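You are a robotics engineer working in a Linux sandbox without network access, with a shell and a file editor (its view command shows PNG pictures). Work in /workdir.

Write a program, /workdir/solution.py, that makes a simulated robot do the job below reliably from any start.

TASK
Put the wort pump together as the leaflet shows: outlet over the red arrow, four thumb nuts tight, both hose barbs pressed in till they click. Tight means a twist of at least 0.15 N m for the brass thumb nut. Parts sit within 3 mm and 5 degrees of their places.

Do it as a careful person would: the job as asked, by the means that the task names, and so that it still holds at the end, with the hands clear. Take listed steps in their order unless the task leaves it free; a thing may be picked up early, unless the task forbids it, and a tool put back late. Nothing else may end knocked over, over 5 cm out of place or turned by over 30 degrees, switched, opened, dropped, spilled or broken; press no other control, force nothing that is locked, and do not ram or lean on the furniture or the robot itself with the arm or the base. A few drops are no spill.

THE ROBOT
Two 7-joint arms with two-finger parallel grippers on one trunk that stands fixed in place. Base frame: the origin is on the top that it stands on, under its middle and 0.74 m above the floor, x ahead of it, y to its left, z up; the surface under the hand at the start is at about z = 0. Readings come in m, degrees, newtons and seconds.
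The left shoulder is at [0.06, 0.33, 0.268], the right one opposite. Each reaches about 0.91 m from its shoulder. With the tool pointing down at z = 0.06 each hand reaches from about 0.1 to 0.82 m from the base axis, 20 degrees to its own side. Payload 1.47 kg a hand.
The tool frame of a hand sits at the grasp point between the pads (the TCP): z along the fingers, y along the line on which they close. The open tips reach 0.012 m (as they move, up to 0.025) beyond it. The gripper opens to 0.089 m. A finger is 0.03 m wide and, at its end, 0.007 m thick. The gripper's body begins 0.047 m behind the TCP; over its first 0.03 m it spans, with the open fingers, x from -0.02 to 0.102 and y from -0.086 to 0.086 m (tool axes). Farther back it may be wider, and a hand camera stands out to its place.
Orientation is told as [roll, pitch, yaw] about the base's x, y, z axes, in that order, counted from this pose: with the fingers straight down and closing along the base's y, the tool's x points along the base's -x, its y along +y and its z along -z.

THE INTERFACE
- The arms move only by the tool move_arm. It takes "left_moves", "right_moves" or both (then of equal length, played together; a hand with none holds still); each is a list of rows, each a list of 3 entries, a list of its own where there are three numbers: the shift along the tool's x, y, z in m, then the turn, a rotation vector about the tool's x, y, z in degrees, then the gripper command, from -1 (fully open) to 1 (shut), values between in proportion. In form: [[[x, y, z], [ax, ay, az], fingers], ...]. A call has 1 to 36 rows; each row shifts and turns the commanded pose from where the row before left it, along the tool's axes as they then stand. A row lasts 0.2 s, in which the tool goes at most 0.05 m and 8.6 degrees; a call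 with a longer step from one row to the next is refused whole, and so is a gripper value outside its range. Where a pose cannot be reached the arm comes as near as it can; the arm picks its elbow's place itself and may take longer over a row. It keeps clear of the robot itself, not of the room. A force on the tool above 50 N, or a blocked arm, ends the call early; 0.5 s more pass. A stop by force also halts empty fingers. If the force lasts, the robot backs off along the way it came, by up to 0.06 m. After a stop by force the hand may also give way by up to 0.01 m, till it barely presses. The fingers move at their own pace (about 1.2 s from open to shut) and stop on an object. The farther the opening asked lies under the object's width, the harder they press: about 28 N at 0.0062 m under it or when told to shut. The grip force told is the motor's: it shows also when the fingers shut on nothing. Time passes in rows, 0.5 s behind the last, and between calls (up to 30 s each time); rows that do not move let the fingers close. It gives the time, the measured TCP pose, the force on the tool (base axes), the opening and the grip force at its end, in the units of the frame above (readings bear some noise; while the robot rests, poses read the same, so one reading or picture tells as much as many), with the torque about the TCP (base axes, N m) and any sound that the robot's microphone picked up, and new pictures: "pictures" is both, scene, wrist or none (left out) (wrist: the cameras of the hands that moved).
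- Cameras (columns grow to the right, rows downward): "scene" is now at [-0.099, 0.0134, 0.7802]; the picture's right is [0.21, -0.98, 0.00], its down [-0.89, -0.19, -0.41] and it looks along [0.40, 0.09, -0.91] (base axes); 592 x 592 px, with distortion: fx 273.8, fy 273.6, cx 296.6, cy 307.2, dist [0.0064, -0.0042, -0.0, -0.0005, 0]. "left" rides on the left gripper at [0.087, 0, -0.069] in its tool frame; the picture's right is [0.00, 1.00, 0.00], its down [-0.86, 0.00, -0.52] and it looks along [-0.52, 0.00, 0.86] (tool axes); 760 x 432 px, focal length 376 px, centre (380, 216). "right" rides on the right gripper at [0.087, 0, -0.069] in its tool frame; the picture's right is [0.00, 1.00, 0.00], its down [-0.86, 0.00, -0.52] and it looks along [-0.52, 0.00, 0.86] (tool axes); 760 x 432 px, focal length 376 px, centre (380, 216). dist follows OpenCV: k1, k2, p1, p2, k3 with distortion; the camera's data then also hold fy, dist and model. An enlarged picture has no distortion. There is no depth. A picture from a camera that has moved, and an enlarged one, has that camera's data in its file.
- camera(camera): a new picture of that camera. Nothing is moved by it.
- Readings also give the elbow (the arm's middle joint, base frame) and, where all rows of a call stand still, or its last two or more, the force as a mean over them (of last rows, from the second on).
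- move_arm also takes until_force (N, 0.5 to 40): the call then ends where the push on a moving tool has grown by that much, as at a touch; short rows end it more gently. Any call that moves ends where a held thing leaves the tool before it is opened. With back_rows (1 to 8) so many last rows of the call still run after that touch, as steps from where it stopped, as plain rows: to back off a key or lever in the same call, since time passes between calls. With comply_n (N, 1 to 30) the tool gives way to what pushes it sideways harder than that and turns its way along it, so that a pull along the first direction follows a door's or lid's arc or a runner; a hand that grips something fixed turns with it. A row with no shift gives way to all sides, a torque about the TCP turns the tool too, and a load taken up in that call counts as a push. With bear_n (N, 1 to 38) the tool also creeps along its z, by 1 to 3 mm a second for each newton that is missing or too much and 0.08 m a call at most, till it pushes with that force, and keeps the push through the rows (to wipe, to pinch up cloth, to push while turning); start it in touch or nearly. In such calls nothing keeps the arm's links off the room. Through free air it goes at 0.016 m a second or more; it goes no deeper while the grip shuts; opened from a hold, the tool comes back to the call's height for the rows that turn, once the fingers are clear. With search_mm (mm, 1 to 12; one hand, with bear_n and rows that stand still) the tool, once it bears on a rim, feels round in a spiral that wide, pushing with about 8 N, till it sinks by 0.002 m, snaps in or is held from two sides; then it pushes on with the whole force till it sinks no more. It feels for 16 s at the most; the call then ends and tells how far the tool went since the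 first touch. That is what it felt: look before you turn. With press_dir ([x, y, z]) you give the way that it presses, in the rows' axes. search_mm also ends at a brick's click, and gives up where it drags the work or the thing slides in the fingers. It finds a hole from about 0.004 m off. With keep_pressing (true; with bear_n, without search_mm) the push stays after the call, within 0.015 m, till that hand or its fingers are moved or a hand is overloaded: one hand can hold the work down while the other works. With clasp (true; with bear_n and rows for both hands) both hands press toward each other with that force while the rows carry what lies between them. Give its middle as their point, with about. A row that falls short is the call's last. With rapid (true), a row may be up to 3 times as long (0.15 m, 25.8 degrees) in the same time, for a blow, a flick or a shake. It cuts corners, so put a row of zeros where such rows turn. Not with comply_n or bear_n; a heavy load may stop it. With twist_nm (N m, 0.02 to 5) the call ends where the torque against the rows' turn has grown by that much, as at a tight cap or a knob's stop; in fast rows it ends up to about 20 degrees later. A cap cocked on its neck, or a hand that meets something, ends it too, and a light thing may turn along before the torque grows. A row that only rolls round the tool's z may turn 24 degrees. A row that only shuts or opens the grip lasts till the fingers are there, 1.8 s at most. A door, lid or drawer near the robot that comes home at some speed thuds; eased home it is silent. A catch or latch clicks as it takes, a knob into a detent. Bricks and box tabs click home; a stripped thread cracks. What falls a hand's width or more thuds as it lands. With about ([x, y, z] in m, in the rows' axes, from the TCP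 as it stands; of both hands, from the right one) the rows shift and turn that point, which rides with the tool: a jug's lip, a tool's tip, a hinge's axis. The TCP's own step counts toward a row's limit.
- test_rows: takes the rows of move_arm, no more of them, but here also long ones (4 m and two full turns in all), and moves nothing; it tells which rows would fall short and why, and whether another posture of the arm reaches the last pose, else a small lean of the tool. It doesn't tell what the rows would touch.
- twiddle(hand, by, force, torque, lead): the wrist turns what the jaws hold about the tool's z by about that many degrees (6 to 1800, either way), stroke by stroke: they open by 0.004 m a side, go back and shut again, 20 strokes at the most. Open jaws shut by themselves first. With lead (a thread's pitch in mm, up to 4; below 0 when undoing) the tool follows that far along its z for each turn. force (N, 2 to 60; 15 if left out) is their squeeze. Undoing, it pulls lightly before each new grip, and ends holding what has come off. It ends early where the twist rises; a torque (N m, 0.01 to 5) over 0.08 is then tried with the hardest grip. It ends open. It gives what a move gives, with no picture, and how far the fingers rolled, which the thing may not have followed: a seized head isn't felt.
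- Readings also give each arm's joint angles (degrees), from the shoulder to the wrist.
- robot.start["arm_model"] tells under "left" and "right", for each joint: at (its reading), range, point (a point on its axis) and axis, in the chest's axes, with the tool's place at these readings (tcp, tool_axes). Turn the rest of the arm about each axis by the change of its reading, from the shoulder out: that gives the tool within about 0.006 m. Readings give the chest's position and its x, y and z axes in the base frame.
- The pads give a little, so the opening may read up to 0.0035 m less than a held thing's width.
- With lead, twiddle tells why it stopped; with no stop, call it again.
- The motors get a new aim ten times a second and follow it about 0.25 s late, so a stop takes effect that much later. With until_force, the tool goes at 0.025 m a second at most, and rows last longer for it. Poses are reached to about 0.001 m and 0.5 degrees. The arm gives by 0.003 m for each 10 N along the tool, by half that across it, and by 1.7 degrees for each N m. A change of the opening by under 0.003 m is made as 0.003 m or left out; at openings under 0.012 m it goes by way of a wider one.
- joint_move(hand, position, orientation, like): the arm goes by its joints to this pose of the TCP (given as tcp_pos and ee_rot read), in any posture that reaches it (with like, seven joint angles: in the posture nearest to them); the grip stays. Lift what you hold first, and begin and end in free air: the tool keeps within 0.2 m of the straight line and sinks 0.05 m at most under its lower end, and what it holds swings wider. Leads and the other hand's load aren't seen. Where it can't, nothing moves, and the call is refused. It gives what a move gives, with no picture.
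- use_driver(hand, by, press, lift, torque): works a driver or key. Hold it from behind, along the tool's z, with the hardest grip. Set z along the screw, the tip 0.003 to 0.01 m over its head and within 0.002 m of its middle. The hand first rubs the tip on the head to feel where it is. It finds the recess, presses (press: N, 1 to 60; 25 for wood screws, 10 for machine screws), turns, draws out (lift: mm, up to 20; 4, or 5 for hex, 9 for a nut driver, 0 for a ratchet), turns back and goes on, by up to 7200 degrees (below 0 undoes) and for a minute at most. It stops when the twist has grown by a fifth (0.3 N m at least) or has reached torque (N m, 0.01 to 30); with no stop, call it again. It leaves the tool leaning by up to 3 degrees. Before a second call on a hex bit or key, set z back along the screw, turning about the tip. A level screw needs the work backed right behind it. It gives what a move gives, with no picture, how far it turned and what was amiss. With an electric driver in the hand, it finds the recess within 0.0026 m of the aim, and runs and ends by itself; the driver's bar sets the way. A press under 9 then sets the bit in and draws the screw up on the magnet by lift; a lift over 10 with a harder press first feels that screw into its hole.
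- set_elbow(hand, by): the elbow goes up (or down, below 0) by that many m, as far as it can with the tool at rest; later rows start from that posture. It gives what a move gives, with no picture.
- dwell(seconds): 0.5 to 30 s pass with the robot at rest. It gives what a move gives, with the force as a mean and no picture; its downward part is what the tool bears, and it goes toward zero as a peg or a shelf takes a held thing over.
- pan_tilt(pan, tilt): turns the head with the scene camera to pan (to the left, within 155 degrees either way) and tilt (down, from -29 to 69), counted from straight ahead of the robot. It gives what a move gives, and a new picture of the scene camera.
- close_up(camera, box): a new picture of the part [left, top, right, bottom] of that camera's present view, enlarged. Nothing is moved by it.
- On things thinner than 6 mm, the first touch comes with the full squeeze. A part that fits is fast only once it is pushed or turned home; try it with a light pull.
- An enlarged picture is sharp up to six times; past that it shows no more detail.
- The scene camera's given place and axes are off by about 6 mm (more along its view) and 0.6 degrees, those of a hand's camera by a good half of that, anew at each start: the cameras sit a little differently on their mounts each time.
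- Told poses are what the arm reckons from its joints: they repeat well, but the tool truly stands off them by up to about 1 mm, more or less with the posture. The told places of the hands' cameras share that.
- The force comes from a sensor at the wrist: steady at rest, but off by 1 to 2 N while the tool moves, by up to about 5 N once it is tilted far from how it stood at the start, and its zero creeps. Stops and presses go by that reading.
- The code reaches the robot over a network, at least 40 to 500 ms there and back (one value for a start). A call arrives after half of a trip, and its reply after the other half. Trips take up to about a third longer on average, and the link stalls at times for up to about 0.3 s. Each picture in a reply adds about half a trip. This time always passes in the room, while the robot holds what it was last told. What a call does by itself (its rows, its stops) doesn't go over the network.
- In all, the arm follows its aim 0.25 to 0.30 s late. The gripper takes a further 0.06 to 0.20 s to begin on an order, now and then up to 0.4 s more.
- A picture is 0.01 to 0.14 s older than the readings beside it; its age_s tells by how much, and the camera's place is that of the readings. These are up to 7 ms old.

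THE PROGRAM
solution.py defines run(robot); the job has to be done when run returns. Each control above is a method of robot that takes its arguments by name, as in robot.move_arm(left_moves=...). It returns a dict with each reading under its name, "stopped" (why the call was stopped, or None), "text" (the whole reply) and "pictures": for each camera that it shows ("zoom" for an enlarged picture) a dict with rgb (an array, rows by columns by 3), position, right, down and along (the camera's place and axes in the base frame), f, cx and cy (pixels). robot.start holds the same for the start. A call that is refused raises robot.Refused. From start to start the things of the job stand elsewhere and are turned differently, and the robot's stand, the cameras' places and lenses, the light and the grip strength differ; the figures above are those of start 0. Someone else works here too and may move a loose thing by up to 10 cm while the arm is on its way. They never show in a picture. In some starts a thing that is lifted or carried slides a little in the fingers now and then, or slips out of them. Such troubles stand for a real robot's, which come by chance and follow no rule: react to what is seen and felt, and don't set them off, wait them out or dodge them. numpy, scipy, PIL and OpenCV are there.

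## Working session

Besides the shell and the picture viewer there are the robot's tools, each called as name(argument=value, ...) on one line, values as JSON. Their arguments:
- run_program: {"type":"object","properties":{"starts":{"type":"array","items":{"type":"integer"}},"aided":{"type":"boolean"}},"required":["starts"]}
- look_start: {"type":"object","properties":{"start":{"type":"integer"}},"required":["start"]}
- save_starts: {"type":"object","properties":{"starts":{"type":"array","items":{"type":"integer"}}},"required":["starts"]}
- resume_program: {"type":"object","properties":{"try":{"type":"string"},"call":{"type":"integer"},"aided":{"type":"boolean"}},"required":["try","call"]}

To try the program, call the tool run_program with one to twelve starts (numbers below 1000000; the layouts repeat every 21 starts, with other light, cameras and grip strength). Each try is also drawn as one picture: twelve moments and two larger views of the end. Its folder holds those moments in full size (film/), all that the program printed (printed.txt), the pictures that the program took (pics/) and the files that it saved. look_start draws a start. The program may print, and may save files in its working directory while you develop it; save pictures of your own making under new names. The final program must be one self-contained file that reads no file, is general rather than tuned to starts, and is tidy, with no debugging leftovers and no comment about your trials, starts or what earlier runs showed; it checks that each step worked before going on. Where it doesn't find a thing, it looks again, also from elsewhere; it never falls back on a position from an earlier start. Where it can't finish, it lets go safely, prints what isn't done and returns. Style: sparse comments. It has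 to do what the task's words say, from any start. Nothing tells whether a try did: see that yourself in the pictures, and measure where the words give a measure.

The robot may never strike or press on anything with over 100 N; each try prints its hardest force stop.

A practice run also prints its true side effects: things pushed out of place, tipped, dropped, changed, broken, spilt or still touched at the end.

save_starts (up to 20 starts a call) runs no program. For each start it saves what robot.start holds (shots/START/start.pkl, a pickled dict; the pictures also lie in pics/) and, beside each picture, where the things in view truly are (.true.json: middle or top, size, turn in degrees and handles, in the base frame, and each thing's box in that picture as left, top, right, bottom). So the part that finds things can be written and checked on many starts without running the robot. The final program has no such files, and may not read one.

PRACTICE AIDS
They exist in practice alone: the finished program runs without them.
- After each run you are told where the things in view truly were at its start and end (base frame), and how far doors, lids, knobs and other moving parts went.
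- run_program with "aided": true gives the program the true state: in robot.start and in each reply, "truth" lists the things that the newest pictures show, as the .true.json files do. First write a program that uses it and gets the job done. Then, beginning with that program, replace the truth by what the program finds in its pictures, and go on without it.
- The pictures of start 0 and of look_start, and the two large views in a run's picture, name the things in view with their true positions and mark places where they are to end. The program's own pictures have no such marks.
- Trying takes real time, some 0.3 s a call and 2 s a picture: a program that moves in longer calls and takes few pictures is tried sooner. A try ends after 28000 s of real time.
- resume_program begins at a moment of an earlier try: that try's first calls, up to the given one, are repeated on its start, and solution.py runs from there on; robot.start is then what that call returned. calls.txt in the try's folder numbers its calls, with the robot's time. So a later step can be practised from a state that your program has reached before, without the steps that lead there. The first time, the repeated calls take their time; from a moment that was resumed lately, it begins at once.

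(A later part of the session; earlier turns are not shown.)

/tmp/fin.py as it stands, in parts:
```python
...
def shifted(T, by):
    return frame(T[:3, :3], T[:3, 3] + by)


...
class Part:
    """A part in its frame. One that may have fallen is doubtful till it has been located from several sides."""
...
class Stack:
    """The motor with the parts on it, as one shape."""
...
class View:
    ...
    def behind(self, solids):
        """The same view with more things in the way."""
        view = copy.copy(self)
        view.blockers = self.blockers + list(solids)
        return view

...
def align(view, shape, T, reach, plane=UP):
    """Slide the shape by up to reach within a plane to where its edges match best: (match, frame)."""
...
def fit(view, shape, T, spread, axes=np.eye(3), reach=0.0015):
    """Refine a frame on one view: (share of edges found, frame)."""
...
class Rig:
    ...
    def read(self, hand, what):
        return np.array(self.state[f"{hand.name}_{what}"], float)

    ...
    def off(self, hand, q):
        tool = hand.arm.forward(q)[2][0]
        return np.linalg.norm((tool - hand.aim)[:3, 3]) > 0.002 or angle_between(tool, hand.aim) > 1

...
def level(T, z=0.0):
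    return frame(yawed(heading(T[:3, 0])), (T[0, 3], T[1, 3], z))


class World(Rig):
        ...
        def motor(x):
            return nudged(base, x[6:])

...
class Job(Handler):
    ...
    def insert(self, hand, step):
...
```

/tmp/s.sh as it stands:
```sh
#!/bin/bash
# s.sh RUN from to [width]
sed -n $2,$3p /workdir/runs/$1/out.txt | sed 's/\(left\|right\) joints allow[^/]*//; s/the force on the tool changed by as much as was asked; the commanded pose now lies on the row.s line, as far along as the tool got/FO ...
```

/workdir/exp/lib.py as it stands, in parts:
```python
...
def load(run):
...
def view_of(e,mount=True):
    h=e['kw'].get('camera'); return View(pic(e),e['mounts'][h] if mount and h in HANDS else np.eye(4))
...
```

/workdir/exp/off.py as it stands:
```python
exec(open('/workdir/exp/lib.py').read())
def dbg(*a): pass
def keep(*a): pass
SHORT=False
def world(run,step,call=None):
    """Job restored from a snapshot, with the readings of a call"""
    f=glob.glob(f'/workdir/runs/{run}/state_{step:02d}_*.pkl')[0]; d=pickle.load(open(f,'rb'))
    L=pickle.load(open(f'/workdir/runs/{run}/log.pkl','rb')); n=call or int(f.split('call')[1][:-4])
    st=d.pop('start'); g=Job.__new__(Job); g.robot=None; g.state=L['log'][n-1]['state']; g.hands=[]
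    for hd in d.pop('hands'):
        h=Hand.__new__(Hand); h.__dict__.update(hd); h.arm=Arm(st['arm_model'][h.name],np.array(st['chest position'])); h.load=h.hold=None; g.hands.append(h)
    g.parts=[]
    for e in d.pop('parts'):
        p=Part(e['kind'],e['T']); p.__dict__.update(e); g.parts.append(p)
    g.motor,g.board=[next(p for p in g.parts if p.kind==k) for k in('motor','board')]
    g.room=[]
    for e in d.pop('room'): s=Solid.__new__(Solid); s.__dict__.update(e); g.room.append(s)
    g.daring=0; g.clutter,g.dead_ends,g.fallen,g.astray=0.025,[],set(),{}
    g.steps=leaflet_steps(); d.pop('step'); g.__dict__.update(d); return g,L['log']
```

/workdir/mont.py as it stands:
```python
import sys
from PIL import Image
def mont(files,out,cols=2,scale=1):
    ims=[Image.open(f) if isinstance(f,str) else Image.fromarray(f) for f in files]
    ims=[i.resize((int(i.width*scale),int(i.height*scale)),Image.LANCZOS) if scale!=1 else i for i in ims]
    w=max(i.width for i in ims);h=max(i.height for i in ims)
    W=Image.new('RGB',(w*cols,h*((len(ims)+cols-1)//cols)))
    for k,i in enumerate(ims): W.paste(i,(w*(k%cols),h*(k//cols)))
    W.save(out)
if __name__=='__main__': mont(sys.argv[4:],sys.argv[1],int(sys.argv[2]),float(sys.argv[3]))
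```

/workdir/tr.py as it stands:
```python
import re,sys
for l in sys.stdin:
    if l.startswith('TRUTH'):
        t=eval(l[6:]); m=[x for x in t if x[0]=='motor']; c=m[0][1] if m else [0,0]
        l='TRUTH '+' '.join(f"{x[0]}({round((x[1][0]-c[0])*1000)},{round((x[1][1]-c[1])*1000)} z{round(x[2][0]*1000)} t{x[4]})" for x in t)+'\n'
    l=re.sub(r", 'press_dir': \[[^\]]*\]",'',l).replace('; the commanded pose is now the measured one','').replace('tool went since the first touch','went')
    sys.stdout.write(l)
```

run_program(starts=[147,148,149,150,151,152,153,154,155,156,157,158], aided=true)

```text
start 147: the program ran to its end; ended at 804 s after 533 calls; force stops 0; side effects: none; picture: runs/036_start147/film.png
truly, at the start (base frame, m): pump motor middle [0.255, 0.157, 0.065], turned 21.0 degrees; pump housing middle [0.437, 0.231, 0.025], turned 52.0 degrees; thrust washer middle [0.12, -0.106, 0.039], turned -135.0 degrees; impeller middle [0.332, 0.41, 0.012], turned -127.0 degrees; thrust washer middle [0.081, -0.067, 0.039], turned -135.0 degrees; housing seal middle [0.177, -0.007, 0.039], turned -135.0 degrees; pump cover middle [0.47, 0.421, 0.014], turned -136.0 degrees; stud sleeve middle [0.513, 0.133, 0.009], turned -30.0 degrees; stud sleeve middle [0.312, 0.335, 0.009], turned 160.0 degrees; stud sleeve middle [0.21, 0.283, 0.009], turned 180.0 degrees; stud sleeve middle [0.654, 0.263, 0.009], turned -67.0 degrees; brass thumb nut middle [0.044, -0.171, 0.008], turned 159.0 degrees; brass thumb nut middle [0.347, 0.034, 0.008], turned 60.0 degrees; brass thumb nut middle [0.157, -0.244, 0.008], turned -118.0 degrees; brass thumb nut middle [-0.061, 0.092, 0.008], turned -137.0 degrees; blue hose barb middle [0.237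, -0.164, 0.011], turned -10.0 degrees
truly, at the end (base frame, m): pump motor middle [0.255, 0.157, 0.065], turned 21.0 degrees; pump housing middle [0.269, 0.162, 0.091], turned 21.0 degrees; pump cover middle [0.254, 0.156, 0.126], turned -159.0 degrees; stud sleeve middle [0.274, 0.201, 0.103], turned -54.0 degrees; stud sleeve middle [0.298, 0.137, 0.103], turned -165.0 degrees; stud sleeve middle [0.234, 0.113, 0.103], turned -137.0 degrees; brass thumb nut middle [0.235, 0.113, 0.133], turned -110.0 degrees; brass thumb nut middle [0.274, 0.201, 0.133], turned 132.0 degrees; brass thumb nut middle [0.211, 0.177, 0.133], turned 118.0 degrees; brass thumb nut middle [0.298, 0.137, 0.133], turned 53.0 degrees; blue hose barb middle [0.254, 0.156, 0.151], turned -114.0 degrees; red hose barb middle [0.313, 0.179, 0.127], turned -9.0 degrees

start 148: the program ran to its end; ended at 1217 s after 618 calls; force stops 0; side effects: none; picture: runs/036_start148/film.png
truly, at the start (base frame, m): pump motor middle [0.264, 0.145, 0.065], turned -137.0 degrees; pump housing middle [0.49, 0.215, 0.025], turned -101.0 degrees; thrust washer middle [0.12, -0.101, 0.039], turned -134.0 degrees; impeller middle [0.286, 0.365, 0.012], turned 160.0 degrees; thrust washer middle [0.08, -0.063, 0.039], turned -134.0 degrees; housing seal middle [0.175, -0.001, 0.039], turned -134.0 degrees; pump cover middle [0.516, 0.447, 0.014], turned -148.0 degrees; stud sleeve middle [0.152, 0.16, 0.009], turned 114.0 degrees; stud sleeve middle [0.413, 0.116, 0.009], turned -86.0 degrees; stud sleeve middle [0.357, 0.493, 0.009], turned -169.0 degrees; stud sleeve middle [0.656, 0.388, 0.009], turned -171.0 degrees; brass thumb nut middle [0.113, 0.129, 0.008],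 turned 6.0 degrees; brass thumb nut middle [0.274, -0.201, 0.008], turned 145.0 degrees; brass thumb nut middle [0.001, -0.157, 0.008], turned -6.0 degrees; brass thumb nut middle [0.026, 0.109, 0.008], turned -31.0 degrees; blue hose barb middle [0.354, 0.094, 0.011], turned 80.0 degrees
truly, at the end (base frame, m): pump motor middle [0.264, 0.145, 0.065], turned -137.0 degrees; pump housing middle [0.254, 0.134, 0.091], turned -136.0 degrees; pump cover middle [0.265, 0.145, 0.126], turned 133.0 degrees; stud sleeve middle [0.263, 0.097, 0.103], turned -162.0 degrees; brass thumb nut middle [0.265, 0.193, 0.133], turned 57.0 degrees; brass thumb nut middle [0.263, 0.097, 0.133], turned -151.0 degrees; brass thumb nut middle [0.312, 0.143, 0.133], turned -153.0 degrees; brass thumb nut middle [0.216, 0.146, 0.133], turned -162.0 degrees; blue hose barb middle [0.265, 0.145, 0.151], turned -125.0 degrees; red hose barb middle [0.219, 0.102, 0.127], turned -121.0 degrees
Trying again: the housing has left the right hand.
Trying again: the red barb does not go down to its seat.

start 149: the program ran to its end; ended at 843 s after 513 calls; force stops 0; side effects: none; picture: runs/036_start149/film.png
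truly, at the start (base frame, m): pump motor middle [0.332, 0.225, 0.065], turned -108.0 degrees; pump housing middle [0.356, 0.408, 0.025], turned -104.0 degrees; ceramic shaft middle [0.436, -0.088, 0.028], turned -103.0 degrees; thrust washer middle [0.382, -0.075, 0.039], turned -103.0 degrees; impeller middle [0.17, 0.086, 0.012], turned -36.0 degrees; thrust washer middle [0.329, -0.063, 0.039], turned -103.0 degrees; housing seal middle [0.377, 0.039, 0.039], turned -103.0 degrees; pump cover middle [0.349, 0.664, 0.014], turned 151.0 degrees; stud sleeve middle [0.218, 0.173, 0.009], turned 11.0 degrees; stud sleeve middle [0.328, 0.511, 0.009], turned 171.0 degrees; stud sleeve middle [0.382, 0.542, 0.009], turned -33.0 degrees; brass thumb nut middle [0.61, -0.112, 0.008], turned 102.0 degrees; brass thumb nut middle [0.474, 0.163, 0.008], turned 42.0 degrees; brass thumb nut middle [0.312, -0.163, 0.008], turned -137.0 degrees; brass thumb nut middle [0.407, -0.156, 0.008], turned -57.0 degrees; blue hose barb middle [0.486, 0.275, 0.011], turned 162.0 degrees
truly, at the end (base frame, m): pump motor middle [0.332, 0.225, 0.065], turned -108.0 degrees; pump housing middle [0.328, 0.211, 0.091], turned -108.0 degrees; pump cover middle [0.332, 0.225, 0.126], turned 72.0 degrees; stud sleeve middle [0.289, 0.203, 0.103], turned 84.0 degrees; stud sleeve middle [0.354, 0.183, 0.103], turned -36.0 degrees; brass thumb nut middle [0.375, 0.247, 0.133], turned -106.0 degrees; brass thumb nut middle [0.354, 0.182, 0.133], turned 165.0 degrees; brass thumb nut middle [0.289, 0.203, 0.133], turned 63.0 degrees; brass thumb nut middle [0.31, 0.268, 0.133], turned 34.0 degrees; blue hose barb middle [0.332, 0.225, 0.151], turned -137.0 degrees; red hose barb middle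 [0.314, 0.166, 0.127], turned -77.0 degrees

start 150: the program ran to its end; ended at 417 s after 236 calls; force stops 0; side effects: none; picture: runs/036_start150/film.png
truly, at the start (base frame, m): pump motor middle [0.341, -0.031, 0.065], turned 164.0 degrees; pump housing middle [0.231, 0.249, 0.025], turned 129.0 degrees; ceramic shaft middle [0.492, -0.444, 0.028], turned -91.0 degrees; thrust washer middle [0.437, -0.443, 0.039], turned -91.0 degrees; impeller middle [0.112, 0.094, 0.012], turned 27.0 degrees; thrust washer middle [0.382, -0.443, 0.039], turned -91.0 degrees; housing seal middle [0.408, -0.333, 0.039], turned -91.0 degrees; pump cover middle [0.463, 0.248, 0.014], turned 93.0 degrees; stud sleeve middle [0.343, -0.186, 0.009], turned -168.0 degrees; stud sleeve middle [0.164, -0.002, 0.009], turned 90.0 degrees; stud sleeve middle [0.462, -0.153, 0.009], turned -95.0 degrees; brass thumb nut middle [0.487, -0.542, 0.008], turned -83.0 degrees; brass thumb nut middle [0.622, -0.31, 0.008], turned 39.0 degrees; brass thumb nut middle [0.383, -0.165, 0.008], turned -93.0 degrees; blue hose barb middle [0.288, -0.355, 0.011], turned -52.0 degrees; red hose barb middle [0.478, -0.215, 0.011], turned 90.0 degrees
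truly, at the end (base frame, m): pump motor middle [0.341, -0.031, 0.065], turned 164.0 degrees; pump housing middle [0.327, -0.027, 0.091], turned 164.0 degrees; ceramic shaft middle [0.341, -0.03, 0.093], turned 11.0 degrees; thrust washer middle [0.342, -0.03, 0.08], turned -77.0 degrees; impeller middle [0.341, -0.029, 0.094], turned -34.0 degrees; thrust washer middle [0.342, -0.028, 0.108], turned -32.0 degrees; housing seal middle [0.341, -0.03, 0.109], turned -75.0 degrees; pump cover middle [0.463, 0.248, 0.014], turned 93.0 degrees; stud sleeve middle [0.343, -0.186, 0.009], turned -168.0 degrees; stud sleeve middle [0.164, -0.002, 0.009], turned 90.0 degrees; stud sleeve middle [0.225, -0.167, 0.009], turned 90.0 degrees; stud sleeve middle [0.462, -0.153, 0.009], turned -95.0 degrees; brass thumb nut middle [0.487, -0.542, 0.008], turned -83.0 degrees; brass thumb nut middle [0.183, -0.44, 0.008], turned -41.0 degrees; brass thumb nut middle [0.622, -0.31, 0.008], turned 39.0 degrees; brass thumb nut middle [0.383, -0.165, 0.008], turned -93.0 degrees
Trying again: the seal had caught on the housing's lip.
Trying again: the seal is not on its seat.
Trying again: no way to take the seal.
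Trying again: no way to take the seal.
Trying again: no way to take the seal.
Trying again: no way to take the seal.
Trying again: no way to take the seal.
Trying again: no way to take the seal.
ERR at 5

start 151: the program ran to its end; ended at 653 s after 360 calls; force stops 0; side effects: none; picture: runs/036_start151/film.png
truly, at the start (base frame, m): pump motor middle [0.206, 0.21, 0.065], turned 136.0 degrees; pump housing middle [0.461, 0.087, 0.025], turned -138.0 degrees; thrust washer middle [0.119, -0.18, 0.039], turned -137.0 degrees; impeller middle [0.325, 0.124, 0.012], turned -163.0 degrees; thrust washer middle [0.081, -0.14, 0.039], turned -137.0 degrees; housing seal middle [0.179, -0.083, 0.039], turned -137.0 degrees; pump cover middle [0.69, 0.196, 0.014], turned -156.0 degrees; stud sleeve middle [0.438, 0.276, 0.009], turned 121.0 degrees; stud sleeve middle [0.337, 0.447, 0.009], turned 144.0 degrees; stud sleeve middle [0.54, 0.178, 0.009], turned 20.0 degrees; stud sleeve middle [0.39, 0.321, 0.009], turned -126.0 degrees; brass thumb nut middle [0.235, 0.032, 0.008], turned -110.0 degrees; brass thumb nut middle [0.147, 0.08, 0.008], turned 69.0 degrees; brass thumb nut middle [0.282, -0.017, 0.008], turned 5.0 degrees; brass thumb nut middle [0.076, 0.207, 0.008], turned -109.0 degrees; blue hose barb middle [0.114, 0.003, 0.011], turned -63.0 degrees
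truly, at the end (base frame, m): pump motor middle [0.206, 0.21, 0.065], turned 136.0 degrees; pump housing middle [0.195, 0.22, 0.091], turned 137.0 degrees; pump cover middle [0.206, 0.21, 0.126], turned -133.0 degrees; stud sleeve middle [0.253, 0.212, 0.103], turned -148.0 degrees; stud sleeve middle [0.207, 0.162, 0.103], turned 56.0 degrees; stud sleeve middle [0.158, 0.209, 0.103], turned 110.0 degrees; stud sleeve middle [0.204, 0.258, 0.103], turned -139.0 degrees; brass thumb nut middle [0.157, 0.209, 0.134], turned -62.0 degrees; brass thumb nut middle [0.147, 0.08, 0.008], turned 69.0 degrees; brass thumb nut middle [0.282, -0.017, 0.008], turned 5.0 degrees; brass thumb nut middle [0.076, 0.207, 0.008], turned -109.0 degrees; blue hose barb middle [0.114, 0.003, 0.011], turned -63.0 degrees; red hose barb middle [0.283, -0.218, 0.011], turned 127.0 degrees; pump parts board middle [0.17, -0.132, 0.021], turned -137.0 degrees
Trying again: the jaws did not close on the housing.
Trying again: no room to turn the nut.
Trying again: no room to turn the nut.
Trying again: no room to turn the nut.
Trying again: no room to turn the nut.
Trying again: no room to turn the nut.
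Trying again: no room to turn the nut.
Trying again: no room to turn the nut.
Trying again: no room to turn the nut.
ERR at 11

start 152: the program ran to its end; ended at 1061 s after 574 calls; force stops 0; side effects: none; picture: runs/036_start152/film.png
truly, at the start (base frame, m): pump motor middle [0.186, -0.087, 0.065], turned 51.0 degrees; pump housing middle [0.4, -0.013, 0.025], turned -19.0 degrees; ceramic shaft middle [0.465, -0.44, 0.028], turned -90.0 degrees; thrust washer middle [0.41, -0.44, 0.039], turned -90.0 degrees; impeller middle [0.275, 0.235, 0.012], turned 146.0 degrees; thrust washer middle [0.355, -0.44, 0.039], turned -90.0 degrees; housing seal middle [0.38, -0.33, 0.039], turned -90.0 degrees; pump cover middle [0.459, 0.323, 0.014], turned 98.0 degrees; stud sleeve middle [0.436, 0.163, 0.009], turned -47.0 degrees; stud sleeve middle [0.448, 0.245, 0.009], turned -57.0 degrees; stud sleeve middle [0.343, 0.156, 0.009], turned -178.0 degrees; stud sleeve middle [0.509, 0.045, 0.009], turned -136.0 degrees; brass thumb nut middle [0.285, 0.126, 0.008], turned -67.0 degrees; brass thumb nut middle [0.414, -0.221, 0.008], turned 141.0 degrees; brass thumb nut middle [0.382, -0.134, 0.008], turned 54.0 degrees; brass thumb nut middle [0.577, -0.442, 0.008], turned -77.0 degrees
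truly, at the end (base frame, m): pump motor middle [0.186, -0.087, 0.065], turned 51.0 degrees; pump housing middle [0.195, -0.075, 0.091], turned 51.0 degrees; pump cover middle [0.185, -0.088, 0.126], turned -39.0 degrees; stud sleeve middle [0.233, -0.082, 0.103], turned -55.0 degrees; stud sleeve middle [0.18, -0.04, 0.103], turned -146.0 degrees; stud sleeve middle [0.19, -0.135, 0.103], turned 79.0 degrees; brass thumb nut middle [0.233, -0.082, 0.133], turned -27.0 degrees; brass thumb nut middle [0.191, -0.135, 0.133], turned -136.0 degrees; brass thumb nut middle [0.18, -0.04, 0.133], turned -149.0 degrees; brass thumb nut middle [0.138, -0.092, 0.133], turned 25.0 degrees; blue hose barb middle [0.185, -0.088, 0.151], turned 99.0 degrees; red hose barb middle [0.224, -0.038, 0.127], turned 93.0 degrees
Trying again: the jaws did not close on the housing.
Trying again: the red barb lies otherwise than it seemed.

start 153: the program ran to its end; ended at 1323 s after 632 calls; force stops 0; side effects: none; picture: runs/036_start153/film.png
truly, at the start (base frame, m): pump motor middle [0.21, 0.164, 0.065], turned -132.0 degrees; pump housing middle [0.32, 0.437, 0.025], turned -130.0 degrees; thrust washer middle [0.103, -0.136, 0.039], turned -130.0 degrees; impeller middle [0.27, 0.042, 0.012], turned 139.0 degrees; thrust washer middle [0.061, -0.1, 0.039], turned -130.0 degrees; housing seal middle [0.151, -0.033, 0.039], turned -130.0 degrees; pump cover middle [0.502, 0.34, 0.014], turned 75.0 degrees; stud sleeve middle [0.466, 0.236, 0.009], turned -18.0 degrees; stud sleeve middle [0.351, 0.204, 0.009], turned -60.0 degrees; stud sleeve middle [0.39, 0.194, 0.009], turned 145.0 degrees; brass thumb nut middle [0.026, 0.228, 0.008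], turned 41.0 degrees; brass thumb nut middle [-0.028, -0.184, 0.008], turned 42.0 degrees; brass thumb nut middle [0.173, -0.291, 0.008], turned -103.0 degrees; blue hose barb middle [0.088, 0.116, 0.011], turned 28.0 degrees; red hose barb middle [0.316, -0.018, 0.011], turned -148.0 degrees; leaflet middle [0.518, -0.022, 0.133], turned -132.0 degrees
truly, at the end (base frame, m): pump motor middle [0.21, 0.164, 0.065], turned -132.0 degrees; pump housing middle [0.201, 0.154, 0.091], turned -132.0 degrees; pump cover middle [0.21, 0.164, 0.126], turned -42.0 degrees; brass thumb nut middle [0.162, 0.161, 0.134], turned -69.0 degrees; brass thumb nut middle [0.212, 0.116, 0.133], turned -174.0 degrees; brass thumb nut middle [0.258, 0.167, 0.133], turned 21.0 degrees; brass thumb nut middle [0.207, 0.212, 0.134], turned 46.0 degrees; blue hose barb middle [0.21, 0.164, 0.151], turned -87.0 degrees; red hose barb middle [0.169, 0.118, 0.127], turned -87.0 degrees
Trying again: the jaws did not close on the sleeve.
Trying again: no free way for the right arm.
Trying again: the right arm refused a move: it found no way there; nothing moved.
Trying again: no free way for the right arm.
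Trying again: no free way for the right arm.
Trying again: no free way for the right arm.
Trying again: no free way for the right arm.
Trying again: no free way for the right arm.
Trying again: no free way for the right arm.
Trying again: no free way for the right arm.

start 154: the program ran to its end; ended at 902 s after 541 calls; force stops 0; side effects: none; picture: runs/036_start154/film.png
truly, at the start (base frame, m): pump motor middle [0.297, 0.105, 0.065], turned -142.0 degrees; pump housing middle [0.441, 0.212, 0.025], turned 169.0 degrees; thrust washer middle [0.085, -0.141, 0.039], turned -135.0 degrees; impeller middle [0.561, 0.252, 0.012], turned -148.0 degrees; thrust washer middle [0.046, -0.103, 0.039], turned -135.0 degrees; housing seal middle [0.141, -0.042, 0.039], turned -135.0 degrees; pump cover middle [0.51, 0.367, 0.014], turned -73.0 degrees; stud sleeve middle [0.309, 0.472, 0.009], turned 35.0 degrees; stud sleeve middle [0.233, 0.347, 0.009], turned 8.0 degrees; stud sleeve middle [0.331, 0.343, 0.009], turned 89.0 degrees; brass thumb nut middle [0.413, 0.076, 0.008], turned 127.0 degrees; brass thumb nut middle [0.26, -0.132, 0.008], turned -52.0 degrees; brass thumb nut middle [0.103, 0.241, 0.008], turned 114.0 degrees; brass thumb nut middle [-0.036, -0.115, 0.008], turned 88.0 degrees; blue hose barb middle [0.103, -0.246, 0.011], turned -30.0 degrees; red hose barb middle [0.213, 0.049, 0.011], turned -149.0 degrees
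truly, at the end (base frame, m): pump motor middle [0.297, 0.105, 0.065], turned -143.0 degrees; pump housing middle [0.285, 0.095, 0.091], turned -142.0 degrees; pump cover middle [0.297, 0.105, 0.126], turned -52.0 degrees; stud sleeve middle [0.291, 0.057, 0.103], turned 138.0 degrees; stud sleeve middle [0.249, 0.111, 0.103], turned -10.0 degrees; brass thumb nut middle [0.29, 0.057, 0.133], turned -173.0 degrees; brass thumb nut middle [0.303, 0.153, 0.133], turned 67.0 degrees; brass thumb nut middle [0.344, 0.099, 0.133], turned -171.0 degrees; brass thumb nut middle [0.249, 0.111, 0.133], turned -169.0 degrees; blue hose barb middle [0.297, 0.105, 0.151], turned 165.0 degrees; red hose barb middle [0.248, 0.066, 0.127], turned -128.0 degrees

start 155: the program ran to its end; ended at 906 s after 561 calls; force stops 0; side effects: none; picture: runs/036_start155/film.png
truly, at the start (base frame, m): pump motor middle [0.353, 0.082, 0.065], turned -33.0 degrees; pump housing middle [0.494, 0.203, 0.025], turned -136.0 degrees; ceramic shaft middle [0.164, -0.193, 0.028], turned -135.0 degrees; thrust washer middle [0.126, -0.154, 0.039], turned -135.0 degrees; impeller middle [0.239, 0.169, 0.012], turned -37.0 degrees; thrust washer middle [0.087, -0.115, 0.039], turned -135.0 degrees; housing seal middle [0.183, -0.055, 0.039], turned -135.0 degrees; pump cover middle [0.66, 0.269, 0.014], turned 8.0 degrees; stud sleeve middle [0.637, 0.392, 0.009], turned 42.0 degrees; stud sleeve middle [0.377, 0.315, 0.009], turned 98.0 degrees; stud sleeve middle [0.471, 0.428, 0.009], turned 101.0 degrees; stud sleeve middle [0.429, 0.276, 0.009], turned -32.0 degrees; brass thumb nut middle [0.176, 0.14, 0.008], turned 35.0 degrees; brass thumb nut middle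 [0.125, 0.254, 0.008], turned -146.0 degrees; brass thumb nut middle [0.333, -0.058, 0.008], turned -73.0 degrees; brass thumb nut middle [0.13, 0.071, 0.008], turned -60.0 degrees
truly, at the end (base frame, m): pump motor middle [0.353, 0.082, 0.065], turned -33.0 degrees; pump housing middle [0.366, 0.074, 0.091], turned -33.0 degrees; pump cover middle [0.353, 0.083, 0.126], turned -33.0 degrees; stud sleeve middle [0.363, 0.035, 0.103], turned 39.0 degrees; stud sleeve middle [0.4, 0.093, 0.103], turned -8.0 degrees; brass thumb nut middle [0.363, 0.035, 0.133], turned 111.0 degrees; brass thumb nut middle [0.343, 0.129, 0.133], turned -29.0 degrees; brass thumb nut middle [0.4, 0.092, 0.133], turned 50.0 degrees; brass thumb nut middle [0.306, 0.072, 0.133], turned 92.0 degrees; blue hose barb middle [0.353, 0.083, 0.151], turned -153.0 degrees; red hose barb middle [0.406, 0.048, 0.127], turned 1.0 degrees
Trying again: the right hand did not get where it should.

start 156: the program ran to its end; ended at 880 s after 529 calls; force stops 0; side effects: none; picture: runs/036_start156/film.png
truly, at the start (base frame, m): pump motor middle [0.281, -0.061, 0.065], turned -27.0 degrees; pump housing middle [0.463, -0.133, 0.025], turned -106.0 degrees; ceramic shaft middle [0.454, -0.462, 0.028], turned -92.0 degrees; thrust washer middle [0.399, -0.459, 0.039], turned -92.0 degrees; impeller middle [0.327, 0.081, 0.012], turned -124.0 degrees; thrust washer middle [0.344, -0.457, 0.039], turned -92.0 degrees; housing seal middle [0.374, -0.348, 0.039], turned -92.0 degrees; pump cover middle [0.364, 0.321, 0.014], turned 14.0 degrees; stud sleeve middle [0.27, -0.257, 0.009], turned -114.0 degrees; stud sleeve middle [0.399, 0.227, 0.009], turned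 135.0 degrees; stud sleeve middle [0.544, 0.157, 0.009], turned -71.0 degrees; stud sleeve middle [0.141, 0.127, 0.009], turned 109.0 degrees; brass thumb nut middle [0.134, -0.16, 0.008], turned -179.0 degrees; brass thumb nut middle [0.207, -0.233, 0.008], turned 42.0 degrees; brass thumb nut middle [0.414, -0.233, 0.008], turned -52.0 degrees; brass thumb nut middle [0.275, -0.514, 0.008], turned 167.0 degrees
truly, at the end (base frame, m): pump motor middle [0.281, -0.06, 0.065], turned -27.0 degrees; pump housing middle [0.295, -0.067, 0.091], turned -27.0 degrees; pump cover middle [0.28, -0.061, 0.126], turned -27.0 degrees; stud sleeve middle [0.235, -0.075, 0.103], turned 63.0 degrees; stud sleeve middle [0.295, -0.106, 0.103], turned 140.0 degrees; stud sleeve middle [0.327, -0.046, 0.103], turned 157.0 degrees; brass thumb nut middle [0.327, -0.046, 0.133], turned -36.0 degrees; brass thumb nut middle [0.267, -0.015, 0.133], turned -174.0 degrees; brass thumb nut middle [0.236, -0.075, 0.133], turned 17.0 degrees; brass thumb nut middle [0.296, -0.106, 0.133], turned -35.0 degrees; blue hose barb middle [0.28, -0.061, 0.151], turned -73.0 degrees; red hose barb middle [0.337, -0.089, 0.127], turned -18.0 degrees

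start 157: the program ran to its end; ended at 1104 s after 678 calls; force stops 0; side effects: none; picture: runs/036_start157/film.png
truly, at the start (base frame, m): pump motor middle [0.256, 0.083, 0.065], turned -112.0 degrees; pump housing middle [0.626, 0.206, 0.025], turned -149.0 degrees; thrust washer middle [0.12, -0.177, 0.039], turned -135.0 degrees; impeller middle [0.064, 0.101, 0.012], turned -78.0 degrees; thrust washer middle [0.081, -0.138, 0.039], turned -135.0 degrees; housing seal middle [0.177, -0.078, 0.039], turned -135.0 degrees; pump cover middle [0.42, 0.296, 0.014], turned -175.0 degrees; stud sleeve middle [0.545, 0.346, 0.009], turned -48.0 degrees; stud sleeve middle [0.386, -0.018, 0.009], turned 46.0 degrees; stud sleeve middle [0.116, 0.024, 0.009], turned 50.0 degrees; stud sleeve middle [0.344, 0.242, 0.009], turned -42.0 degrees; brass thumb nut middle [0.415, 0.025, 0.008], turned 129.0 degrees; brass thumb nut middle [0.164, 0.17, 0.008], turned 129.0 degrees; brass thumb nut middle [-0.032, -0.14, 0.008], turned 111.0 degrees; brass thumb nut middle [0.082, -0.24, 0.008], turned -92.0 degrees; blue hose barb middle [0.298, -0.094, 0.011], turned -46.0 degrees
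truly, at the end (base frame, m): pump motor middle [0.256, 0.083, 0.065], turned -112.0 degrees; pump housing middle [0.251, 0.068, 0.091], turned -112.0 degrees; pump cover middle [0.257, 0.082, 0.126], turned 158.0 degrees; brass thumb nut middle [0.275, 0.038, 0.133], turned -172.0 degrees; brass thumb nut middle [0.237, 0.127, 0.133], turned -123.0 degrees; brass thumb nut middle [0.212, 0.064, 0.133], turned -161.0 degrees; brass thumb nut middle [0.3, 0.102, 0.133], turned -2.0 degrees; blue hose barb middle [0.257, 0.082, 0.151], turned 168.0 degrees; red hose barb middle [0.194, -0.097, 0.039], turned 22.0 degrees; pump parts board middle [0.17, -0.127, 0.021], turned -135.0 degrees; leaflet middle [0.518, -0.143, 0.133], turned -135.0 degrees
Trying again: the jaws did not close on the sleeve.
Trying again: the red barb has left the left hand.
Trying again: the right hand did not get where it should.
Trying again: the right hand did not get where it should.
Trying again: the right arm refused a move: it found no way there; nothing moved.
Trying again: the right arm refused a move: it found no way there; nothing moved.
Trying again: the right hand did not get where it should.
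Trying again: the right hand did not get where it should.
Trying again: the left hand did not get where it should.
ERR at 16

start 158: the program ran to its end; ended at 1387 s after 701 calls; force stops 0; side effects: none; picture: runs/036_start158/film.png
truly, at the start (base frame, m): pump motor middle [0.282, 0.092, 0.065], turned -144.0 degrees; pump housing middle [0.421, 0.439, 0.025], turned 118.0 degrees; ceramic shaft middle [0.131, -0.216, 0.028], turned -136.0 degrees; thrust washer middle [0.093, -0.176, 0.039], turned -136.0 degrees; impeller middle [0.313, 0.231, 0.012], turned 134.0 degrees; thrust washer middle [0.055, -0.136, 0.039], turned -136.0 degrees; housing seal middle [0.152, -0.078, 0.039], turned -136.0 degrees; pump cover middle [0.691, 0.287, 0.014], turned -69.0 degrees; stud sleeve middle [0.485, 0.222, 0.009], turned -87.0 degrees; stud sleeve middle [0.483, 0.286, 0.009], turned 0.0 degrees; stud sleeve middle [0.272, 0.265, 0.009], turned -170.0 degrees; stud sleeve middle [0.436, 0.144, 0.009], turned 141.0 degrees; brass thumb nut middle [0.233, 0.242, 0.008], turned 68.0 degrees; brass thumb nut middle [0.105, 0.062, 0.008], turned -98.0 degrees; brass thumb nut middle [0.182, 0.286, 0.008], turned 88.0 degrees; brass thumb nut middle [0.176, -0.311, 0.008], turned 109.0 degrees
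truly, at the end (base frame, m): pump motor middle [0.282, 0.092, 0.065], turned -144.0 degrees; pump housing middle [0.271, 0.084, 0.091], turned -144.0 degrees; pump cover middle [0.282, 0.093, 0.126], turned -144.0 degrees; stud sleeve middle [0.235, 0.1, 0.103], turned 141.0 degrees; stud sleeve middle [0.33, 0.085, 0.103], turned -84.0 degrees; stud sleeve middle [0.275, 0.045, 0.103], turned 70.0 degrees; brass thumb nut middle [0.275, 0.045, 0.133], turned -176.0 degrees; brass thumb nut middle [0.29, 0.14, 0.133], turned 20.0 degrees; brass thumb nut middle [0.235, 0.1, 0.133], turned -155.0 degrees; brass thumb nut middle [0.33, 0.085, 0.133], turned -180.0 degrees; blue hose barb middle [0.282, 0.093, 0.151], turned -20.0 degrees; red hose barb middle [0.232, 0.056, 0.127], turned -140.0 degrees
Trying again: the jaws did not close on the sleeve.
Trying again: the blue barb does not go down to its seat.
Trying again: the blue barb does not go down to its seat.
Trying again: the right arm refused a move: it found no way there; nothing moved.
Trying again: the right arm refused a move: it found no way there; nothing moved.
```

```bash
cd /workdir; a=$(grep -n "=== step 5" runs/036_start150/out.txt | cut -d: -f1); /tmp/s.sh 036_start150 $((a+14)) $((a+75)) 170 | grep -v " joint "; grep TRUTH runs/036_start150/out.txt | tail -1 | cut -c1-900
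```

```text
   157 move_ r [0.3486, -0.006, 0.2099] [0.2, 0.1, 163.8] F [0.2, 0.0, 0.1] w 0.0083 27.4  
in hand seal 0.8 0.8 shift [-0.1  0.4 -1.7] [-0.3  0.3 -0.8] turn [0. 0. 0.] [-0.1 -0.1 -0. ]
pump 0.51 0.41 [-2.8 -0.3 -3.9] 0.26
   160 move_ r [0.3465, -0.0058, 0.1393] [0.2, 0.0, 163.8] F [0.0, -0.3, 0.2] w 0.0083 27.5 {uf7} 
   161 move_ r [0.3474, -0.0056, 0.1372] [0.4, 0.2, 163.7] F [0.0, -0.5, 0.7] w 0.0083 27.6 {uf6} / stopped in row 3 (right hand): FORCE
lowered seal [ 0.8 -0.1  7.4] drop 0.0046
   162 move_ r [0.3471, -0.0055, 0.1373] [0.4, -0.3, 163.7] F [0.0, -0.3, 0.1] w 0.0148 0.0  
   163 move_ r [0.3464, -0.0061, 0.1772] [0.4, -0.3, 163.7] F [-0.1, -0.4, 0.1] w 0.0148 0.1  
   164 move_ r [0.3471, -0.0062, 0.2069] [0.3, -0.2, 163.7] F [-0.6, -0.4, -0.2] w 0.0148 0.1  
pump 0.6 0.44 [ 1.7 -1.4  2.7] 0.27
confirm seal [0.74, 0.81, 0.84, 0.81, 0.74]
pump 0.68 0.41 [0.6 1.5 1.4] 0.42
confirm seal [0.69, 0.76, 0.74, 0.69, 0.7]
located seal 1.26 0.7 [ 0.3397 -0.0303  0.1117] 6 127
   174 move_ r [0.3291, -0.0755, 0.2093] [0.0, -14.9, 75.0] F [-0.2, -0.3, 0.1] w 0.0 23.2  
pump 0.63 0.57 [-0.6 -1.4 -0.9] 0.58
   177 move_ r [0.3572, -0.0524, 0.1665] [0.1, 0.2, 74.9] F [-0.2, -0.4, 0.4] w 0.0 22.5  
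   178 move_ r [0.3553, -0.0517, 0.1475] [0.1, 0.2, 74.9] F [0.1, -0.4, -0.1] w 0.0 23.0  
   179 move_ r [0.3576, -0.0542, 0.1365] [0.1, 0.1, 74.9] F [0.0, -0.2, 0.8] w 0.0 22.6 {uf7} 
   180 move_ r [0.3576, -0.0542, 0.1365] [0.1, 0.1, 74.9] F [0.2, 0.0, 1.0] w 0.0 21.5  
   181 move_ r [0.3574, -0.0543, 0.176] [0.1, 0.1, 74.9] F [0.1, -0.3, 0.2] w 0.0 22.3  
   182 move_ r [0.3571, -0.055, 0.2057] [0.1, 0.1, 74.9] F [0.1, -0.4, 0.2] w 0.0 23.0  
   183 move_ r [0.3572, -0.0548, 0.2059] [0.1, 0.1, 74.9] F [0.1, -0.3, 0.1] w 0.0308 0.1  
SETBACK the seal had caught on the housing's lip 
pump 0.64 0.64 [-0.3 -0.1 -0. ] 0.12
confirm seal [0.9, 0.91, 0.77, 0.56, 0.56]
pump 0.66 0.44 [1.2 2.1 1.3] 0.22
confirm seal [0.87, 0.72, 0.58, 0.54, 0.51]
located seal 0.81 0.52 [ 0.3404 -0.0301  0.1043] 17 -7
SETBACK the seal is not on its seat 
SETBACK no way to take the seal 
located seal 0.94 0.6 [ 0.3396 -0.0308  0.1071] 7 62
SETBACK no way to take the seal 
TRUTH [('motor', [0.341, -0.031, 0.065], [0.0, 0.13], 164.0, 0), ('housing', [0.327, -0.027, 0.091], [0.066, 0.116], 164.0, 0), ('shaft', [0.342, -0.029, 0.093], [0.069, 0.117], 11.0, 3), ('washer', [0.342, -0.03, 0.08], [0.078, 0.083], -77.0, 0), ('impeller', [0.342, -0.029, 0.094], [0.083, 0.106], -34.0, 0), ('washer', [0.342, -0.028, 0.108], [0.106, 0.111], -32.0, 0)]
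```

```bash
cd /workdir && ls runs/036_start150/ov | sed -n '/15[0-9]_/,$p' | head -24 | tr '\n' ' '; python - <<'EOF'
import glob,sys
sys.path.insert(0,'/workdir')
from mont import mont
f=sorted(glob.glob('/workdir/runs/036_start150/ov/*'))
sel=[x for x in f if int(x.split('/')[-1][:3]) in (159,) or 184<=int(x.split('/')[-1][:3])<=194]
print(sel); mont(sel[:8],'/tmp/m.jpg',2,0.9)
EOF
```

```text
158_load.jpg 159_pump.jpg 165_confirm.jpg 165_pump.jpg 167_confirm.jpg 167_pump.jpg 173_locate0.jpg 173_locate1.jpg 173_locate2.jpg 176_pump.jpg 184_confirm.jpg 184_pump.jpg 186_confirm.jpg 186_pump.jpg 192_locate0.jpg 192_locate1.jpg 192_locate2.jpg 198_locate0.jpg 198_locate1.jpg 198_locate2.jpg 204_locate0.jpg 204_locate1.jpg 204_locate2.jpg 210_locate0.jpg ['/workdir/runs/036_start150/ov/159_pump.jpg', '/workdir/runs/036_start150/ov/184_confirm.jpg', '/workdir/runs/036_start150/ov/184_pump.jpg', '/workdir/runs/036_start150/ov/186_confirm.jpg', '/workdir/runs/036_start150/ov/186_pump.jpg', '/workdir/runs/036_start150/ov/192_locate0.jpg', '/workdir/runs/036_start150/ov/192_locate1.jpg', '/workdir/runs/036_start150/ov/192_locate2.jpg']
```

View /tmp/m.jpg

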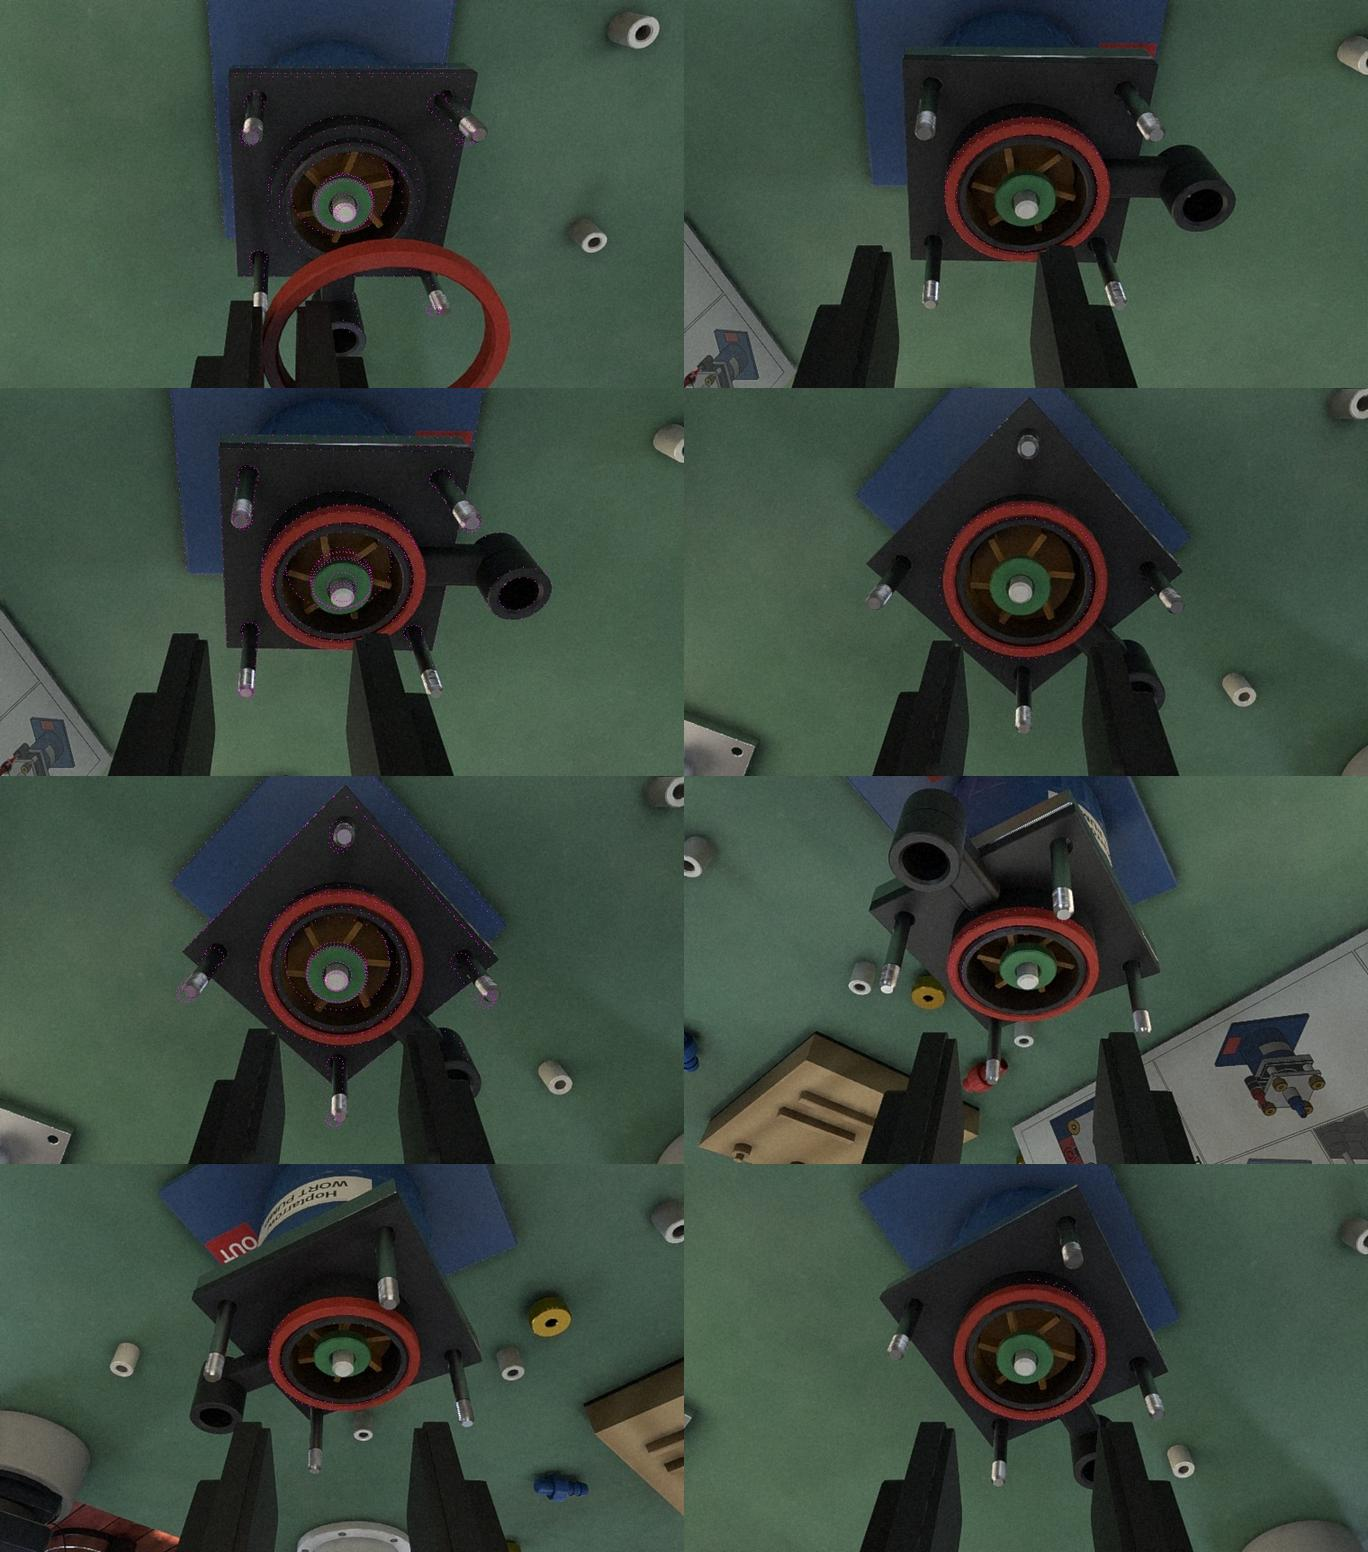

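```bash
cd /workdir && cat > /tmp/t10.py <<'EOF'
exec(open('/workdir/exp/off.py').read())
for f in sorted(glob.glob('/workdir/runs/036*/log.pkl')):
    L=pickle.load(open(f,'rb'))['log']; z=[]
    for i,e in enumerate(L):
        fs=[x for x in e.get('fits',[]) if x['tag']=='pump']
        if len(fs)==1: z.append(fs[0]['T'][2,3]*1000)
    z=np.array(z); print(f.split('/')[-2][-3:],len(z),'med',np.median(z).round(1),'sd',z.std().round(1),'out',z[np.abs(z)>1.8].round(1))
EOF
python /tmp/t10.py; grep -h "^confirm seal" runs/036*/out.txt | tr '\n' ' ' | sed 's/confirm seal//g'
```

```text
147 40 med 0.7 sd 0.6 out [2.]
148 45 med 0.5 sd 0.6 out []
149 40 med 0.1 sd 0.6 out []
150 16 med 0.6 sd 1.0 out [-3.2]
151 33 med 0.4 sd 0.4 out []
152 40 med 1.0 sd 0.7 out [2.1 1.9 2.5]
153 42 med 0.4 sd 0.6 out [1.9]
154 42 med 0.3 sd 0.5 out []
155 40 med -0.2 sd 0.5 out []
156 41 med 0.4 sd 0.5 out []
157 39 med 0.7 sd 0.4 out []
158 43 med 0.2 sd 0.4 out []
 [0.97, 0.97, 0.91, 0.72, 0.62]  [0.97, 0.96, 0.81, 0.68, 0.65]  [0.96, 0.96, 0.84, 0.65, 0.62]  [0.74, 0.81, 0.84, 0.81, 0.74]  [0.69, 0.76, 0.74, 0.69, 0.7]  [0.9, 0.91, 0.77, 0.56, 0.56]  [0.87, 0.72, 0.58, 0.54, 0.51]  [0.98, 0.97, 0.8, 0.68, 0.61]  [0.98, 0.97, 0.78, 0.67, 0.62]  [0.95, 0.96, 0.81, 0.69, 0.57]  [0.98, 0.98, 0.92, 0.74, 0.67]  [0.97, 0.97, 0.94, 0.75, 0.63]  [0.97, 0.95, 0.79, 0.68, 0.62]  [0.97, 0.97, 0.87, 0.68, 0.59]  [0.97, 0.97, 0.81, 0.69, 0.61] 
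```

```bash
cd /workdir && cat > /tmp/t11.py <<'EOF'
exec(open('/workdir/exp/off.py').read())
def view_at(L,n,tag):
    f=[x for x in L[n-1]['fits'] if x['tag']==tag][0]; bl=[]
    for name,dd in f['blockers']:
        c=Solid if name=='Solid' else Balls; o=c.__new__(c); o.__dict__.update(dd); bl.append(o)
    return view_of(L[n-1]).behind(bl),f['T']
if __name__=='__main__':
  g,_=world('036_start150',5); L=load('036_start150')['log']; T0=g.motor.T.copy(); print(T0[:3,3])
  for n in (159,165,167,176,184,186):
    if n==165: g.parts.append(Part('seal',np.eye(4))); g.parts[-1].seat=g.steps[5].rest
    v,T=view_at(L,n,'pump'); stack=Stack(g.fitted); out=[]
    m,A=align(v,stack,level(T0,0),0.012)
    starts=[A,T0,level(T0,0)]+[shifted(A,d) for d in 0.0015*np.array([(1,0,0),(-1,0,0),(0,1,0),(0,-1,0)])]
    for S in starts:
        s,F=fit(v,stack,S,(0.003,0.003,0.002,0.25,0.25,1.5),reach=0.002); out.append(f"{s:.2f}{((F-T0)[:3,3]*1000).round(1)}")
    print(n,((A-T0)[:3,3]*1000).round(1),*out)
EOF
python /tmp/t11.py
```

```text
[ 0.341752   -0.02969649  0.00068694]
159 [-1.7  0.4 -0.7] 0.41[-2.8 -0.3 -3.9] 0.51[0.2 0.6 0.3] 0.49[0.  0.7 0.1] 0.50[0.1 0.9 0.2] 0.31[-2.8 -0.7 -0.6] 0.40[-1.9  1.4 -3. ] 0.56[-0.7 -1.6  0.3]
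165 [-2.  -1.1 -0.7] 0.38[-2.1 -1.4 -1.2] 0.47[-0.2  0.3 -0.2] 0.47[-0.3  0.5 -0.1] 0.47[-1.1 -1.8 -0.8] 0.36[-2.7 -1.4 -0.2] 0.38[-2.2  0.3 -2.8] 0.52[-0.6 -1.9 -0.3]
167 [-1.6  0.4 -0.7] 0.41[-1.   0.2 -0.8] 0.46[-0.4  0.3  0.9] 0.46[-0.5  0.3  0.7] 0.46[-0.4  0.6  0.7] 0.34[-3.2  0.1 -2. ] 0.42[-1.1  1.3 -1.4] 0.52[-1.1 -1.5  0. ]
176 [-1.9 -1.3 -0.7] 0.56[-1.2 -1.5 -0.8] 0.49[-0.6 -0.   0.2] 0.49[-0.5  0.3  0.2] 0.57[-1.2 -1.5 -0.8] 0.39[-2.6 -0.6 -1.8] 0.44[-0.9  0.2  0.4] 0.54[-1.2 -1.5 -0.8]
184 [-1.9 -1.3 -0.7] 0.65[-1.4 -1.6 -0.7] 0.49[-0.8  0.3 -0.1] 0.49[-0.8  0.6 -0.1] 0.64[-1.4 -1.6 -0.8] 0.55[-1.5 -1.2 -1.3] 0.62[-1.4 -1.6 -0.7] 0.64[-1.4 -1.6 -0.7]
186 [-1.4 -0.8 -0.7] 0.64[-1.  -1.7  0.3] 0.44[-0.5 -0.5  0.2] 0.58[-0.8 -1.3 -0.1] 0.64[-0.9 -1.7  0.3] 0.63[-1.  -1.7  0.4] 0.43[-0.4  0.3  0.2] 0.65[-1.  -1.8  0.3]
```

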